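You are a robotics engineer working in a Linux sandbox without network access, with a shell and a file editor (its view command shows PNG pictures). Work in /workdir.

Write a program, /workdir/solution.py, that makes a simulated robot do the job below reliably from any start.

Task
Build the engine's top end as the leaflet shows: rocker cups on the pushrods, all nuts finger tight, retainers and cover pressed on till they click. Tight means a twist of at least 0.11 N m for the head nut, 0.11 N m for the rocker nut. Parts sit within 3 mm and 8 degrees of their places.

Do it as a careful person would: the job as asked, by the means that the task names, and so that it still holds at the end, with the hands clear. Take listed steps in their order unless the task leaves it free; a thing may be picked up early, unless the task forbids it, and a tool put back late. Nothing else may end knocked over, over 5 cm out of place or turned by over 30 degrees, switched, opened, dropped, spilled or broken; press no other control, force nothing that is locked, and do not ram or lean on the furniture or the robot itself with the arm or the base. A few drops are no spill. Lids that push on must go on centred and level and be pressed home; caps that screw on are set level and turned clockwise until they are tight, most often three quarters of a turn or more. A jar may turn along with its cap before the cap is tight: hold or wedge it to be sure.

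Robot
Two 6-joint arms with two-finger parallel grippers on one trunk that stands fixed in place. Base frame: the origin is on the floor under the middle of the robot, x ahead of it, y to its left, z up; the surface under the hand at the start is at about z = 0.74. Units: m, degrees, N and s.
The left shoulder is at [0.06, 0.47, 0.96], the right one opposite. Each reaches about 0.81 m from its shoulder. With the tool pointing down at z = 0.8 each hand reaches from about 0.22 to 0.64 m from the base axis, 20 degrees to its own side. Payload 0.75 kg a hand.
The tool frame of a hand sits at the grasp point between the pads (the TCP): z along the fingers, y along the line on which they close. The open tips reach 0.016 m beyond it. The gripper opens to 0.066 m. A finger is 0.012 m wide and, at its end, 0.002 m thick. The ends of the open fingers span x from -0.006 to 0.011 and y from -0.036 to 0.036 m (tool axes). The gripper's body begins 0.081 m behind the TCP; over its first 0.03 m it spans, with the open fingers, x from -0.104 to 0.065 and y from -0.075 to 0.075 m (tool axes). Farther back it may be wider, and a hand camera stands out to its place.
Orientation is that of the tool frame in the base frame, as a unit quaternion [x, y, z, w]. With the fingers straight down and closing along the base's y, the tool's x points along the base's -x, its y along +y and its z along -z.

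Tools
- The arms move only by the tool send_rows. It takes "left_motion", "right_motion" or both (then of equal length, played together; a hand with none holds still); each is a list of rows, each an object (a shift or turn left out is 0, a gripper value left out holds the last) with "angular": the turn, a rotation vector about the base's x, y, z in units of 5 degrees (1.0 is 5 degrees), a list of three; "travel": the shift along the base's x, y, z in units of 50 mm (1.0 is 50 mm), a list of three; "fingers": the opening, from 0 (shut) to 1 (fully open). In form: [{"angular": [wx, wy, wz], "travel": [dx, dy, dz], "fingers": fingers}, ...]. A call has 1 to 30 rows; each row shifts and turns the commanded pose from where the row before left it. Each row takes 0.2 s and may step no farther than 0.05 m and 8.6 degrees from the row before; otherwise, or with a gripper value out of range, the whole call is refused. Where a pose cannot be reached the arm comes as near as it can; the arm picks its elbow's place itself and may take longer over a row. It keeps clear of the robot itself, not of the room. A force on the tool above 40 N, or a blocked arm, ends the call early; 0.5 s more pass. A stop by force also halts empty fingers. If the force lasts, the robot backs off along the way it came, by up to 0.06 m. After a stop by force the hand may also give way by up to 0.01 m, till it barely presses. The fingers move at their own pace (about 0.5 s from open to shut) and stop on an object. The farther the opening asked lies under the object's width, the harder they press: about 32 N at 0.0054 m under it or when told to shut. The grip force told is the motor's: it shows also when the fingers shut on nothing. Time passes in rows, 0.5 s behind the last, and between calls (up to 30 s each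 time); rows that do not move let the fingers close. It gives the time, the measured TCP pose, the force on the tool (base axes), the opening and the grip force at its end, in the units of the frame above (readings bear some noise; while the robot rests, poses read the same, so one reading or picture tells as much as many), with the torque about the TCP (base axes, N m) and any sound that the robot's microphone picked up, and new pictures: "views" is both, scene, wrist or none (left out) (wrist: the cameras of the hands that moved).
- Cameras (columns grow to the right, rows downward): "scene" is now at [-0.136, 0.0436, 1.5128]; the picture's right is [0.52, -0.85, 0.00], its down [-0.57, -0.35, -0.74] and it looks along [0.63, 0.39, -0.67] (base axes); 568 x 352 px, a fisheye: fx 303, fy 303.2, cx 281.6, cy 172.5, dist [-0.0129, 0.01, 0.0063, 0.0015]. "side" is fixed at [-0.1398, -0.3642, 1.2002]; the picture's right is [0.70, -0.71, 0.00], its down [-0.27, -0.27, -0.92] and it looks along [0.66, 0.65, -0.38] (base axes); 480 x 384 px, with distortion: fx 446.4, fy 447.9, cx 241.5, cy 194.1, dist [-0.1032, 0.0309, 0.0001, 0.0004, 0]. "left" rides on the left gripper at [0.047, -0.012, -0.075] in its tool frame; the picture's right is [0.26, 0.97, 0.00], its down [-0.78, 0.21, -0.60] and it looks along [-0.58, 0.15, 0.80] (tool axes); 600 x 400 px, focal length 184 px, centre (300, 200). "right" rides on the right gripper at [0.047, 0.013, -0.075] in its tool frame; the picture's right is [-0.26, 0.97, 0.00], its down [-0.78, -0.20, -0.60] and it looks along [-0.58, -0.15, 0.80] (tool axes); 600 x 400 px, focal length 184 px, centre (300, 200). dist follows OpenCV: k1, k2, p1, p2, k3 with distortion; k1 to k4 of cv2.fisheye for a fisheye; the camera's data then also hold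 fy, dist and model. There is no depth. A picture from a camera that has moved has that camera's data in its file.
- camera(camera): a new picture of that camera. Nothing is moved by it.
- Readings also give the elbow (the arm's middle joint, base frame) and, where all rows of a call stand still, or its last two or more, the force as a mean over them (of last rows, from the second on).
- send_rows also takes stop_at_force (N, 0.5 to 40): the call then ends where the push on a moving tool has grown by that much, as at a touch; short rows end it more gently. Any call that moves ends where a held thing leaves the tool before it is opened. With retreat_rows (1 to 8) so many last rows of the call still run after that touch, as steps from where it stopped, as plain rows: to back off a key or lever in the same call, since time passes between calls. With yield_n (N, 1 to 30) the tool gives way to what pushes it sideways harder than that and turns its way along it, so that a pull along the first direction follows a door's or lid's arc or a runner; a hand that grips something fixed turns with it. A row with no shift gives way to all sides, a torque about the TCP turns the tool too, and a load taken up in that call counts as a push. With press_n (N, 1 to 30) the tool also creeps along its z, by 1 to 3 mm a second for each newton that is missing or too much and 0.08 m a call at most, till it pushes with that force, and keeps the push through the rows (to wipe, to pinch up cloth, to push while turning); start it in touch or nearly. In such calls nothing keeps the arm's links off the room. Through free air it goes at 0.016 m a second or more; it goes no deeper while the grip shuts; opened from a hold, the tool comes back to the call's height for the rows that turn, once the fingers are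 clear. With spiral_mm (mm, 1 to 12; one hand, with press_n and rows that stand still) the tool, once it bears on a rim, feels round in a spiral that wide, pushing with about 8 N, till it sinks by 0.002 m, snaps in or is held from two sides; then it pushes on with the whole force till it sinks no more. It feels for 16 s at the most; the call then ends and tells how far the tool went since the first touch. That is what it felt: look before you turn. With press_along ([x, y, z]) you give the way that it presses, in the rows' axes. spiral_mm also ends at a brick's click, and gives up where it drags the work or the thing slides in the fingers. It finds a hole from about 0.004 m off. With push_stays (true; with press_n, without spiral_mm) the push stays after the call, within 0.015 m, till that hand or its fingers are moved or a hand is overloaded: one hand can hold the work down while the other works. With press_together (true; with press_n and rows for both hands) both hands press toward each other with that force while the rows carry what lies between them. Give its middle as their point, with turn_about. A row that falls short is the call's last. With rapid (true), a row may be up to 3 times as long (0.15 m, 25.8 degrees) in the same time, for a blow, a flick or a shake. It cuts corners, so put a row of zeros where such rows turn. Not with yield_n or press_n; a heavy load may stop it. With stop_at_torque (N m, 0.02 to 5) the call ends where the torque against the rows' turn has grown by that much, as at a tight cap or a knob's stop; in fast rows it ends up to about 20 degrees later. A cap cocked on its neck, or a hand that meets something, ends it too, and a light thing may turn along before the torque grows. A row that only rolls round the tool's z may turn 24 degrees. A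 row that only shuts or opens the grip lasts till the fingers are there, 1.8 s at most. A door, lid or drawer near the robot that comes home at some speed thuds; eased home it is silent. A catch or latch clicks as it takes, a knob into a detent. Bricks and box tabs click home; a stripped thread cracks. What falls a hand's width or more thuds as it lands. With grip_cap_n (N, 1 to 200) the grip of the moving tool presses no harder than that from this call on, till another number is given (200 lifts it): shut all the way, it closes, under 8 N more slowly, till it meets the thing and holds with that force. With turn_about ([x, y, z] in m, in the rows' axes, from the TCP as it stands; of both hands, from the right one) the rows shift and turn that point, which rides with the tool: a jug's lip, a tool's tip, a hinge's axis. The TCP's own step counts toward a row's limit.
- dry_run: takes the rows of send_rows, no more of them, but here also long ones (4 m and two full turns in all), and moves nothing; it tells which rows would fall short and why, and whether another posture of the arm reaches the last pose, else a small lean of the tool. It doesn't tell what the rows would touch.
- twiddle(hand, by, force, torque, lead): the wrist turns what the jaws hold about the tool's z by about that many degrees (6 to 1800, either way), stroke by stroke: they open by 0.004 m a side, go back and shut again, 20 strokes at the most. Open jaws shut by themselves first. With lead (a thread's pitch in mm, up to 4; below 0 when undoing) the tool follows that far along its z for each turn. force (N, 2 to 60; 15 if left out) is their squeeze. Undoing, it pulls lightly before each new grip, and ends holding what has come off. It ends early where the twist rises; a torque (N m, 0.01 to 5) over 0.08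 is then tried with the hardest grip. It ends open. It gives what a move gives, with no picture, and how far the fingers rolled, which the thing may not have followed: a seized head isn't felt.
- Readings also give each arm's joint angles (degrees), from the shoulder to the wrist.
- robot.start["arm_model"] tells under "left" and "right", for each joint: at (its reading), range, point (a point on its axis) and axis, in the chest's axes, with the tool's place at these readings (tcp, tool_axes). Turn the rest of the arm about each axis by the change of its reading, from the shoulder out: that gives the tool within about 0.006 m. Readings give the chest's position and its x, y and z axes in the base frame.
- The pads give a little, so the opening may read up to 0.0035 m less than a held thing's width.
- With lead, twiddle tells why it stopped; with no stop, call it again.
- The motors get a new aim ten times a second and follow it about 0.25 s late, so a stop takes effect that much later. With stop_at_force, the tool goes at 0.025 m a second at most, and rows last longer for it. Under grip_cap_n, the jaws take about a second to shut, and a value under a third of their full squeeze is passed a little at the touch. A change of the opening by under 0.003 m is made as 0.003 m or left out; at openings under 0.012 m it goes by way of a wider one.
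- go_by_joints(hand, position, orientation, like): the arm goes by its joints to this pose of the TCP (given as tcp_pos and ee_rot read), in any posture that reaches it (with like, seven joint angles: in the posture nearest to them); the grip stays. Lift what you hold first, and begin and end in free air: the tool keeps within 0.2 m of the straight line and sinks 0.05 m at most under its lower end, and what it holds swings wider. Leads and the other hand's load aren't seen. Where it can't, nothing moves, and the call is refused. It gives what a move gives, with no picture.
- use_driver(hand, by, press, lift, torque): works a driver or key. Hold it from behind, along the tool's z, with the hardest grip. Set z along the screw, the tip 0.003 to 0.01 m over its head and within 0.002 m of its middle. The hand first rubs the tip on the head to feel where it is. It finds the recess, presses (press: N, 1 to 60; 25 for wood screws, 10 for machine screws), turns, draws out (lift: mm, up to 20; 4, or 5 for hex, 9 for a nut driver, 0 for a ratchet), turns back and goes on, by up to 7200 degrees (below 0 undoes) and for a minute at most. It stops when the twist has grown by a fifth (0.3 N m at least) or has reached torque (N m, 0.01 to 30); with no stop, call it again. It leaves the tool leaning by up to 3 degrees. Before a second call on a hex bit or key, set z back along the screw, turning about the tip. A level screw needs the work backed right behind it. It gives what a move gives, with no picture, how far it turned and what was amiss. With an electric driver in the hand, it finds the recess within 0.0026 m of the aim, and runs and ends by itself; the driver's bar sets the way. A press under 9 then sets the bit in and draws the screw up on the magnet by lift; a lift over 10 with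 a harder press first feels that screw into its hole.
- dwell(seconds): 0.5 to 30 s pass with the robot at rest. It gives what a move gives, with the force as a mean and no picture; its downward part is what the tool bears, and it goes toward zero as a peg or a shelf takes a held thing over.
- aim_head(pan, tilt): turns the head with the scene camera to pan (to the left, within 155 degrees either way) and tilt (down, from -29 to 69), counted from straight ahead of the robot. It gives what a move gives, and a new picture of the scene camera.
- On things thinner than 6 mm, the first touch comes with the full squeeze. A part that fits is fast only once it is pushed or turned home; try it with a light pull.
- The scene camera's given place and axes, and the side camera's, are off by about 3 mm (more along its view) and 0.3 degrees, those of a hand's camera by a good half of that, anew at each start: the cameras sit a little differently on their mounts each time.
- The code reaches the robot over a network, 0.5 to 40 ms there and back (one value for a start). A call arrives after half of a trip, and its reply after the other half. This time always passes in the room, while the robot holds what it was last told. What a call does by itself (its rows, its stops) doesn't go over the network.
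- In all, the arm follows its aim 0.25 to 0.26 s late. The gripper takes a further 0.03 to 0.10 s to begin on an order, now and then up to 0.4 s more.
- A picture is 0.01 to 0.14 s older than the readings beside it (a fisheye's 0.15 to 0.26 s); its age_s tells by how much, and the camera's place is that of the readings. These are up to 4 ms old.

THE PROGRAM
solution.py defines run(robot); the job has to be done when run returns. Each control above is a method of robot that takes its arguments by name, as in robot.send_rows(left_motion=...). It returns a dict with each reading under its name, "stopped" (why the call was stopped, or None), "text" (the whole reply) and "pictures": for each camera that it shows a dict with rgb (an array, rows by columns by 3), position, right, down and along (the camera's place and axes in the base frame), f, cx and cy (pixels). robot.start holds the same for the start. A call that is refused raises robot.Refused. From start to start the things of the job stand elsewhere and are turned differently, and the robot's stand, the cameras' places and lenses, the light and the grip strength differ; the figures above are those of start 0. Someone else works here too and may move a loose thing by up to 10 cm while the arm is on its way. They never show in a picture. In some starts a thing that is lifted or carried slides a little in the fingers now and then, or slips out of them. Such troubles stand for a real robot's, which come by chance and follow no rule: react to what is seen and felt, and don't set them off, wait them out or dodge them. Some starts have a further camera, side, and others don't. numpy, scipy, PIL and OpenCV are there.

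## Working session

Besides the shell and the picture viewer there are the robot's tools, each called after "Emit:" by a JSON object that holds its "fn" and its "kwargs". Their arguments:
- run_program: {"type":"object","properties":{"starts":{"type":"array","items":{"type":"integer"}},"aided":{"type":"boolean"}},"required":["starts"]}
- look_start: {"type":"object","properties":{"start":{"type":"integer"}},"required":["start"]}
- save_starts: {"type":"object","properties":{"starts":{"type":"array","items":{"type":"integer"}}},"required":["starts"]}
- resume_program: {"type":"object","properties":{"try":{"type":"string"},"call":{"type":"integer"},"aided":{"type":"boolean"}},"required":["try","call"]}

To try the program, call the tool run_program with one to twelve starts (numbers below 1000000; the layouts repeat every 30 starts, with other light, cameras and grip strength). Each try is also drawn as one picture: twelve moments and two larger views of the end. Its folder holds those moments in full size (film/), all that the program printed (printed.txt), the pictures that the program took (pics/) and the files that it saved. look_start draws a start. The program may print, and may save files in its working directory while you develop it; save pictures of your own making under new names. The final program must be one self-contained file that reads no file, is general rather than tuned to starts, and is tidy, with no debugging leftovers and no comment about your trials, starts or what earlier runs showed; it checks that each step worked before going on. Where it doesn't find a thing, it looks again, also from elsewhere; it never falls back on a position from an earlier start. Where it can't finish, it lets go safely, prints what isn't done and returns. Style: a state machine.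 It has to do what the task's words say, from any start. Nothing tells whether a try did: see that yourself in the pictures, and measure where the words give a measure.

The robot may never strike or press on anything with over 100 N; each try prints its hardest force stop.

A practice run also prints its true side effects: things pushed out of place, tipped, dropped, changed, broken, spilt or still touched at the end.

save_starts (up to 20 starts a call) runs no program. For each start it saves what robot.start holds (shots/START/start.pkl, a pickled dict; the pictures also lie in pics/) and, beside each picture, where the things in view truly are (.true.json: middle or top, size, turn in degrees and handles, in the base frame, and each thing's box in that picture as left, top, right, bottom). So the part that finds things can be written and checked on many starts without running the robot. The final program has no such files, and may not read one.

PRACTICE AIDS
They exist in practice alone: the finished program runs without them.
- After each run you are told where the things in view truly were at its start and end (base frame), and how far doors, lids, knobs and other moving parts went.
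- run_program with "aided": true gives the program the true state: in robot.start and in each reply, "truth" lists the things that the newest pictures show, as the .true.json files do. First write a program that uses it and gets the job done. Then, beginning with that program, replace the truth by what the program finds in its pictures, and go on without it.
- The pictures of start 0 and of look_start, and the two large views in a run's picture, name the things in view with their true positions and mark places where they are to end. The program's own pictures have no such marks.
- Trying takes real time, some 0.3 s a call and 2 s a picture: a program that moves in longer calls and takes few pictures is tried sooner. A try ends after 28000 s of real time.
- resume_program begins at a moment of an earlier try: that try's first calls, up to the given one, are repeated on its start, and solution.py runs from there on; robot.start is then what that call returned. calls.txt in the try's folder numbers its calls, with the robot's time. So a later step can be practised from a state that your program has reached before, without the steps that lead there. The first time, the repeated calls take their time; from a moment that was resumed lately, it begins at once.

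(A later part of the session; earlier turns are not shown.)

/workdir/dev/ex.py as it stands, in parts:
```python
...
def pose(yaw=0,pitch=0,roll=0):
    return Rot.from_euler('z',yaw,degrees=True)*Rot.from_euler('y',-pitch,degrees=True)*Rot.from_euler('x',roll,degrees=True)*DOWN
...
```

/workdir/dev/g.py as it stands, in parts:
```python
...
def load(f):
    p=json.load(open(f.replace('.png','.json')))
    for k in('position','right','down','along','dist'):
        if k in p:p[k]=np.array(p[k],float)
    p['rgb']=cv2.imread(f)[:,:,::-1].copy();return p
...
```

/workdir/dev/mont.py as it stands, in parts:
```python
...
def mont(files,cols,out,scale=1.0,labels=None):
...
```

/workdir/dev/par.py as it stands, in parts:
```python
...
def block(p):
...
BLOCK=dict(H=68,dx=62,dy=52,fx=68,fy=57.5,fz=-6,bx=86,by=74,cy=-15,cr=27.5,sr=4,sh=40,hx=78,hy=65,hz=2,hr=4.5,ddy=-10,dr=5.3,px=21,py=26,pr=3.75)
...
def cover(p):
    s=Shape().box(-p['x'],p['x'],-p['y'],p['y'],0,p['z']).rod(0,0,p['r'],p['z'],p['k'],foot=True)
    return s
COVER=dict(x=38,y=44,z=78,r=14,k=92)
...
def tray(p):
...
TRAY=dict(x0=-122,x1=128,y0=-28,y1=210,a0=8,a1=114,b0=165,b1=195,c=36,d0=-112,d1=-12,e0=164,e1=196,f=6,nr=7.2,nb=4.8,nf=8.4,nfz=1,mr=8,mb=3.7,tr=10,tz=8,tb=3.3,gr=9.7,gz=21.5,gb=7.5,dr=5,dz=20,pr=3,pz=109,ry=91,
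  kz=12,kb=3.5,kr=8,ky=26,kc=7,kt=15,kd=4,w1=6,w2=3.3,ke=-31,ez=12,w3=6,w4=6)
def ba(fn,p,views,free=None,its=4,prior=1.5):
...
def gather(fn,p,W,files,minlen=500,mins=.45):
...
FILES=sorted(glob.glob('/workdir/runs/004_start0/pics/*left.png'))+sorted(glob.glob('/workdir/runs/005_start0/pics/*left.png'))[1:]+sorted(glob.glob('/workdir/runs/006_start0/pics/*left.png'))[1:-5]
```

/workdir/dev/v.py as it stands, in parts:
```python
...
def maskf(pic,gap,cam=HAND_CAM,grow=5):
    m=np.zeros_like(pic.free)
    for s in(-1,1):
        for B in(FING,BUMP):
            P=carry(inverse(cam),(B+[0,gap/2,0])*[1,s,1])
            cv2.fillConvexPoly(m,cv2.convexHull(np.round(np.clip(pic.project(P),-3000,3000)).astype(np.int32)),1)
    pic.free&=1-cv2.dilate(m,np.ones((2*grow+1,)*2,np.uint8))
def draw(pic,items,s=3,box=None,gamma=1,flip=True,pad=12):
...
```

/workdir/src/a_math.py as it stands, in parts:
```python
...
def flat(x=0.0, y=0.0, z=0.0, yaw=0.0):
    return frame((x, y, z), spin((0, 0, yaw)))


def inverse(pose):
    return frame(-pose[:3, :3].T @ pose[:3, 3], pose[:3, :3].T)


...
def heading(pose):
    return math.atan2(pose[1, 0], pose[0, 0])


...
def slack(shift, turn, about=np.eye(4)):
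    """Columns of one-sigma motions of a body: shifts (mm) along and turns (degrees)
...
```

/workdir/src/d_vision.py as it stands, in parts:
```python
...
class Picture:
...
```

View /workdir/tmp/m.png

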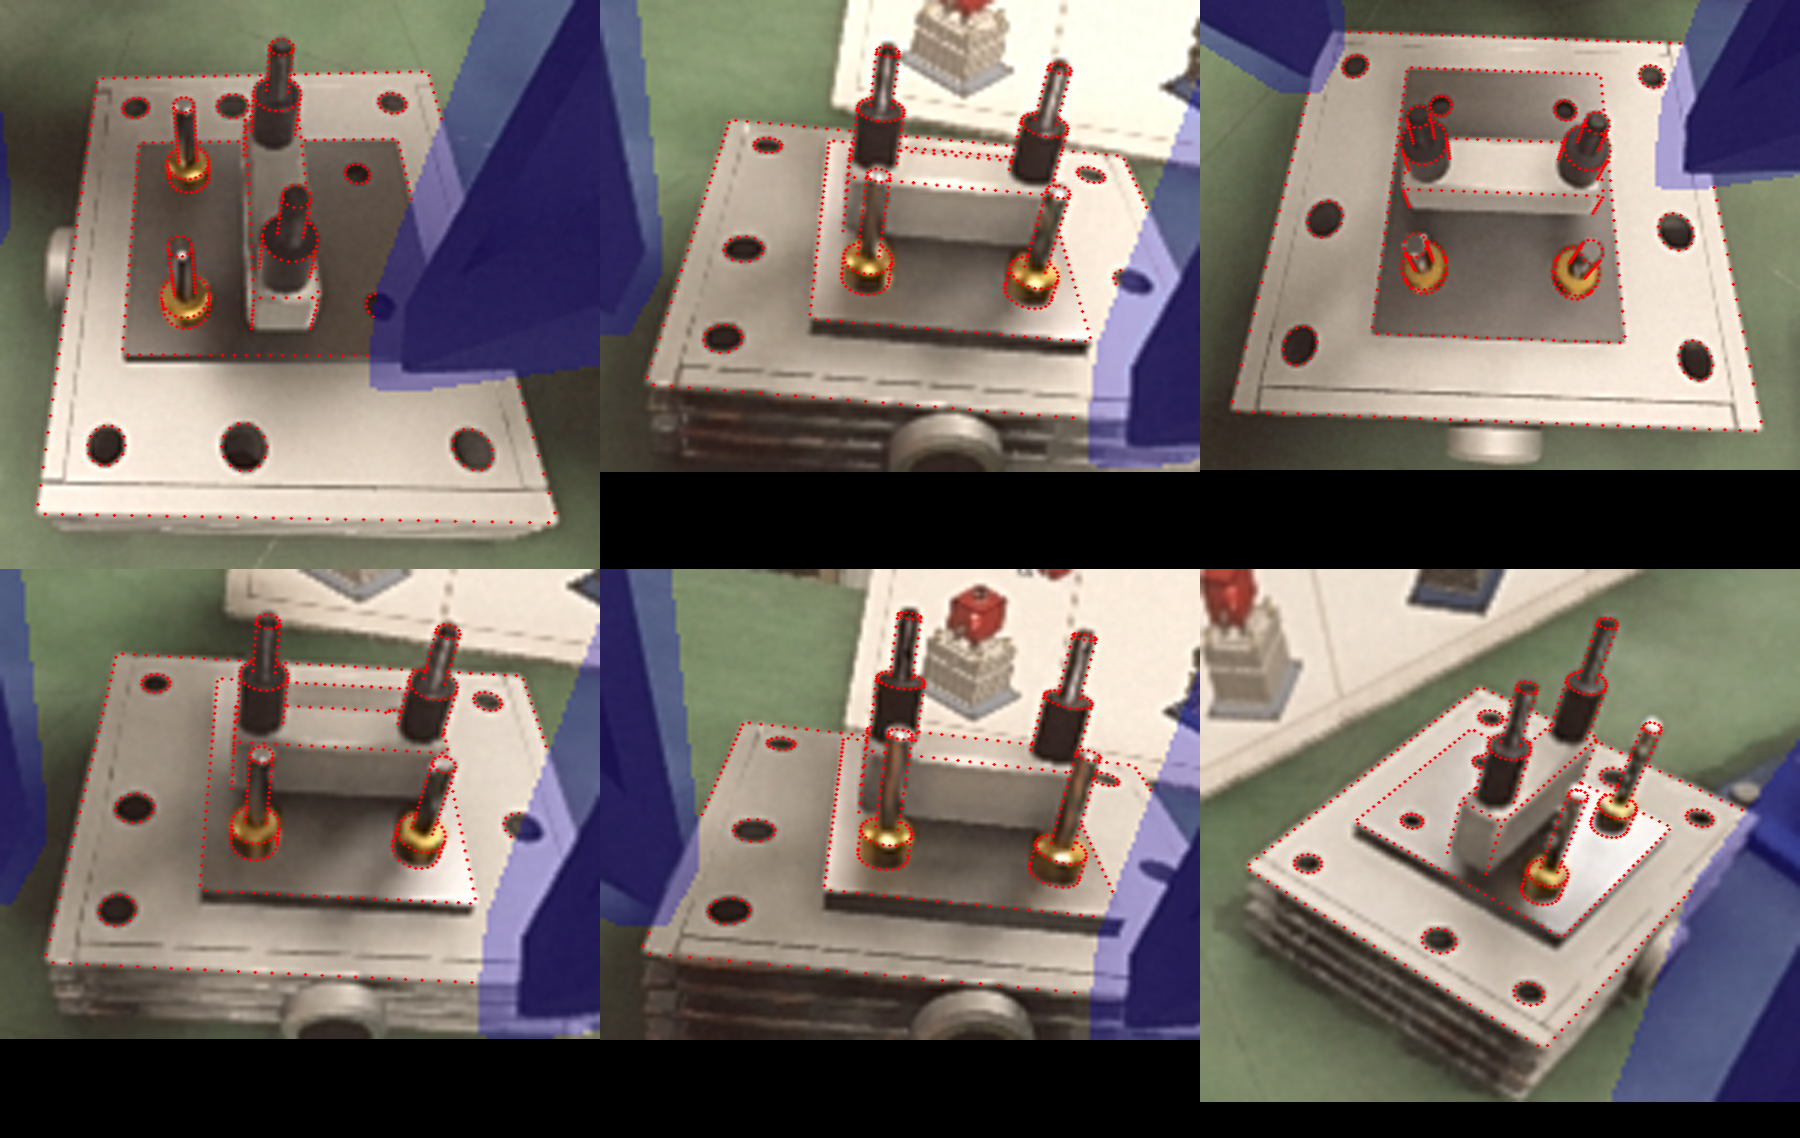

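```bash
cd /workdir/dev && cat > ba2.py <<'E'
from par import *
out=[]
def search(fn,p,W,f):
    pic=Picture(load(f));maskf(pic,66);best=None
    for yaw in np.arange(-40,41,8):
        F=pic.fit(fn(p),inverse(pic.pose)@W@flat(yaw=yaw*DEG),slack((8,8,4),(1,1,3)))
        if best is None or F.support>best.support:best=F
    W=pic.pose@best.pose;print(best.support,W[:3,3],heading(W)/DEG)
    return flat(*W[:3,3],heading(W))
A='/workdir/runs/006_start0/pics/%03d_left.png'
W=search(block,BLOCK,flat(455,335,820,-90*DEG),A%265)
V=gather(block,BLOCK,W,FILES,1000,.35);p=ba(block,BLOCK,V,its=8,prior=3)
out+=[draw(v['pic'],[(block(p),v['T'])],600) for v in V[-3:]]
W=search(cover,COVER,flat(410,715,740,-90*DEG),A%284)
V=gather(cover,COVER,W,FILES,350,.35);p2=ba(cover,COVER,V,its=8,free=['y','z','r','k'])
out+=[draw(v['pic'],[(cover(p2),v['T'])],600) for v in V[-2:]]
V=gather(tray,TRAY,flat(366.5,72,750,-111.3*DEG),FILES,1500,.3);p3=ba(tray,TRAY,V,its=8,prior=3)
out+=[draw(v['pic'],[(tray(p3),v['T'])],600) for v in V[-6:-2]]
mont(out,3,'../tmp/m.png')
pickle.dump((p,p2,p3),open('../tmp/p2.pkl','wb'))
E
python3 ba2.py | sed 's/np.float64//g'
```

```text
0.700398607853709 [455.1789 340.444  823.5639] -90.71107217927869
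004_start0/pics/008 0.74 1505 [ 5.  -0.4  0.2] [-0.5  1.4 -0.3] 0.07s
004_start0/pics/010 0.70 1423 [0.5 2.4 1. ] [-1.4  0.3 -0. ] 0.06s
005_start0/pics/020 0.62 1318 [ 3.7 -0.3 -0.7] [-1.1  1.2 -0. ] 0.06s
005_start0/pics/021 0.62 989 [ 3.3  0.6 -6. ] [-2.8  0.2 -0. ] 0.05s
005_start0/pics/023 0.58 1195 [ 2.4 -1.3  1.6] [-0.7 -0.3  0. ] 0.06s
005_start0/pics/024 0.67 1193 [ 2.2  2.4 -0.5] [-1.3  1.1 -0.2] 0.06s
005_start0/pics/026 0.68 1062 [-0.9  1.5  1.3] [-1.1  1.2  0.1] 0.05s
005_start0/pics/029 0.57 1249 [ 2.9  1.3 -2.4] [-1.8  0.5 -0.7] 0.06s
005_start0/pics/066 0.63 1341 [-0.7  1.7  0.3] [-1.2  0.7 -0. ] 0.07s
005_start0/pics/067 0.63 986 [-0.7 -1.3  0.6] [-0.1  0.9  0.2] 0.06s
005_start0/pics/068 0.56 1256 [-1.1  3.9 -0.5] [-0.8  0.8  0.2] 0.06s
006_start0/pics/258 0.69 1294 [0.6 2.  1. ] [-1.4  0.2 -0.1] 0.06s
006_start0/pics/259 0.73 1331 [ 1.8  0.9 -0.2] [-1.6  1.1  0.1] 0.06s
006_start0/pics/260 0.61 1474 [ 2.5 -0.9 -3.9] [-2.5  1.1  0.1] 0.07s
006_start0/pics/261 0.72 1424 [1.6 0.4 1.3] [ 0.   1.7 -0.3] 0.06s
006_start0/pics/263 0.58 1402 [-2.4  2.8  2.1] [-1.8  0.8 -0.1] 0.08s
006_start0/pics/264 0.59 1090 [ 2.1  2.9 -0.5] [-0.7  0.7  0.9] 0.06s
006_start0/pics/265 0.70 1506 [1.6 1.6 0. ] [-0.9  1.  -0. ] 0.08s
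H=74.88?, dx=61.96, dy=52.19, fx=68.89, fy=57.85, fz=-9.49, bx=88.84, by=74.18, cy=-15.02, cr=28.05, sr=3.60, sh=40.74, hx=79.27, hy=64.30, hz=5.01?, hr=4.68, ddy=-10.04, dr=5.17, px=21.02, py=26.08, pr=3.68
support [(0.8), (0.83), (0.75), (0.84), (0.77), (0.82), (0.8), (0.78), (0.76), (0.83), (0.75), (0.75), (0.84), (0.81), (0.78), (0.78), (0.73), (0.82)]
0.7612688477215895 [401.8326 707.2711 734.1999] -98.96149297347537
004_start0/pics/011 0.76 666 [-0.3 -4.7  2. ] [-2.5  0.1 -0.3] 0.05s
004_start0/pics/012 0.74 365 [ 0.2 -8.5  6.2] [-2.  -0.6  0.1] 0.03s
004_start0/pics/013 0.81 275 [12.  -9.1  4.9] [-1.8  3.1  2.8] 0.04s
004_start0/pics/016 0.85 689 [ 2.2 -6.2 -2.5] [ 0.4 -0.2 -0.2] 0.04s
005_start0/pics/030 0.82 756 [ 1.  -7.6 -1.2] [-0.8 -0.4 -0.6] 0.04s
005_start0/pics/033 0.78 515 [ 3.6 -7.  -1.1] [-1.6 -0.  -0.2] 0.05s
005_start0/pics/034 0.79 402 [-0.7 -3.3 -4.2] [-1.8  1.  -0.3] 0.03s
005_start0/pics/037 0.67 898 [ 2.8 -1.1 -1.8] [-1.7  0.6  0.8] 0.07s
005_start0/pics/039 0.76 743 [-0.6 -6.7  0.5] [-1.2 -1.2 -1.2] 0.04s
005_start0/pics/043 0.78 590 [-0.8 -5.6 -2.1] [-0.3 -0.1 -0.1] 0.04s
005_start0/pics/044 0.79 709 [-1.1 -5.4 -1.1] [-0.8 -1.  -0.3] 0.05s
005_start0/pics/045 0.75 672 [-4.2 -3.3  0.4] [-1.5 -0.5 -0.5] 0.05s
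005_start0/pics/048 0.79 365 [-3.7 -2.7  2.8] [-0.1  0.7  0.6] 0.03s
005_start0/pics/052 0.84 443 [ 0.9 -1.2  0.3] [-0.8 -1.3  0. ] 0.03s
005_start0/pics/055 0.78 452 [ 4.4 -6.4  2.5] [ 0.7 -1.2 -0.7] 0.04s
005_start0/pics/056 0.84 526 [ 1.9 -1.3 -1.2] [-0.8 -0.5 -0.7] 0.04s
005_start0/pics/058 0.93 436 [ 0.9 -3.  -1.6] [-0.8  0.4 -0.2] 0.04s
005_start0/pics/060 0.84 550 [ 3.8 -1.3 -2.5] [-1.3 -0.5 -1.1] 0.03s
006_start0/pics/266 0.71 740 [-3.7 -4.9  4. ] [-3.  -1.1 -0.8] 0.05s
006_start0/pics/272 0.76 491 [-3.8 -2.4  6.6] [-3.8 -0.3 -0.8] 0.04s
006_start0/pics/273 0.75 367 [ 0.4 -6.6  6.8] [-2.6 -0.6  0.1] 0.03s
006_start0/pics/275 0.78 605 [-3.1 -2.8  4.9] [-3.4 -0.5 -0.8] 0.05s
006_start0/pics/278 0.88 447 [ 1.2 -5.2 -2.2] [-0.4 -0.3 -0.4] 0.03s
006_start0/pics/279 0.83 611 [ 2.2 -5.2 -1.4] [-0.5  0.1 -0.2] 0.04s
006_start0/pics/280 0.83 515 [ 2.5 -6.2 -0.8] [-0.1 -1.  -0.3] 0.04s
006_start0/pics/281 0.87 604 [ 1.  -4.2 -1.9] [ 0.   0.1 -0.1] 0.03s
006_start0/pics/283 0.85 615 [-1.7 -3.9 -1.3] [-1.   0.1 -0.3] 0.05s
006_start0/pics/284 0.76 532 [ 0.7 -1.   0.6] [ 0.5  0.3 -0.1] 0.04s
006_start0/pics/285 0.84 532 [ 1.6 -4.1 -1.5] [-0.4 -0.6 -0.3] 0.04s
y=44.09, z=74.06, r=13.96, k=88.80?
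support [(0.84), (0.76), (0.84), (0.86), (0.88), (0.77), (0.9), (0.75), (0.85), (0.87), (0.8), (0.8), (0.83), (0.84), (0.85), (0.83), (0.93), (0.86), (0.82), (0.69), (0.8), (0.87), (0.87), (0.84), (0.89), (0.88), (0.89), (0.8), (0.84)]
004_start0/pics/019 0.57 2236 [-3.5  3.1  0. ] [-1.4 -1.  -0.1] 0.11s
004_start0/pics/020 0.58 2521 [0.9 0.2 0.6] [-0.7  0.4  0.4] 0.11s
005_start0/pics/065 0.53 1737 [1.6 0.8 1.3] [-0.9  0.4  0.2] 0.09s
005_start0/pics/066 0.51 1601 [-0.2  1.8 -3. ] [-1.9 -0.3  0.5] 0.09s
005_start0/pics/067 0.54 1851 [ 2.7 -2.7 -3.8] [-1.7  0.6  0.4] 0.12s
005_start0/pics/068 0.49 1547 [-5.9  0.7 -3.4] [-0.7 -1.7  0.6] 0.07s
005_start0/pics/071 0.55 1682 [2.  2.6 0.4] [-0.4  0.9  0.9] 0.08s
005_start0/pics/072 0.54 1857 [ 2.6  2.4 -1.8] [-1.7  0.9  0.1] 0.08s
006_start0/pics/287 0.55 2062 [-4.1  2.7  0.1] [-1.2 -0.8 -0.1] 0.11s
006_start0/pics/289 0.56 2155 [-2.5  3.7  1.6] [-2.  -0.9 -0.3] 0.11s
006_start0/pics/290 0.60 1938 [ 1.6  0.6 -0.6] [-1.4  0.2  0.6] 0.10s
006_start0/pics/291 0.55 2171 [ 1.3  2.  -0.2] [-1.8  0.2  0.3] 0.10s
006_start0/pics/292 0.58 3014 [1.4 0.  0.8] [-0.9  0.7  0.1] 0.11s
006_start0/pics/293 0.54 2051 [1.3 0.1 0.4] [-1.  -0.2  0.3] 0.10s
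006_start0/pics/294 0.47 1693 [ 1.9 -0.8  1.2] [-0.5  0.3  0.4] 0.08s
006_start0/pics/297 0.52 2207 [ 0.8 -3.   1.4] [-1.2  0.5  0.6] 0.10s
006_start0/pics/299 0.53 2359 [3.2 0.1 1.8] [-0.6  1.2  0.6] 0.10s
x0=-120.58, x1=126.48, y0=-29.42, y1=204.98?, a0=7.99, a1=113.02, b0=159.65, b1=200.02?, c=34.73, d0=-111.78, d1=-11.96, e0=159.41, e1=193.70?, f=7.01?, nr=7.34, nb=4.78, nf=8.68, nfz=0.79, mr=7.93, mb=3.56, tr=9.89, tz=7.60, tb=3.65, gr=9.27, gz=19.86, gb=7.66, dr=4.71, dz=19.29, pr=2.76, pz=108.48?, ry=90.67, kz=12.00, kb=3.14, kr=7.44, ky=25.14, kc=7.36, kt=15.07, kd=3.95, w1=6.43, w2=3.46, ke=-30.86, ez=11.71, w3=6.44, w4=6.08
support [(0.73), (0.66), (0.69), (0.7), (0.65), (0.7), (0.63), (0.68), (0.7), (0.71), (0.63), (0.68), (0.73), (0.67), (0.7), (0.66), (0.73)]
```

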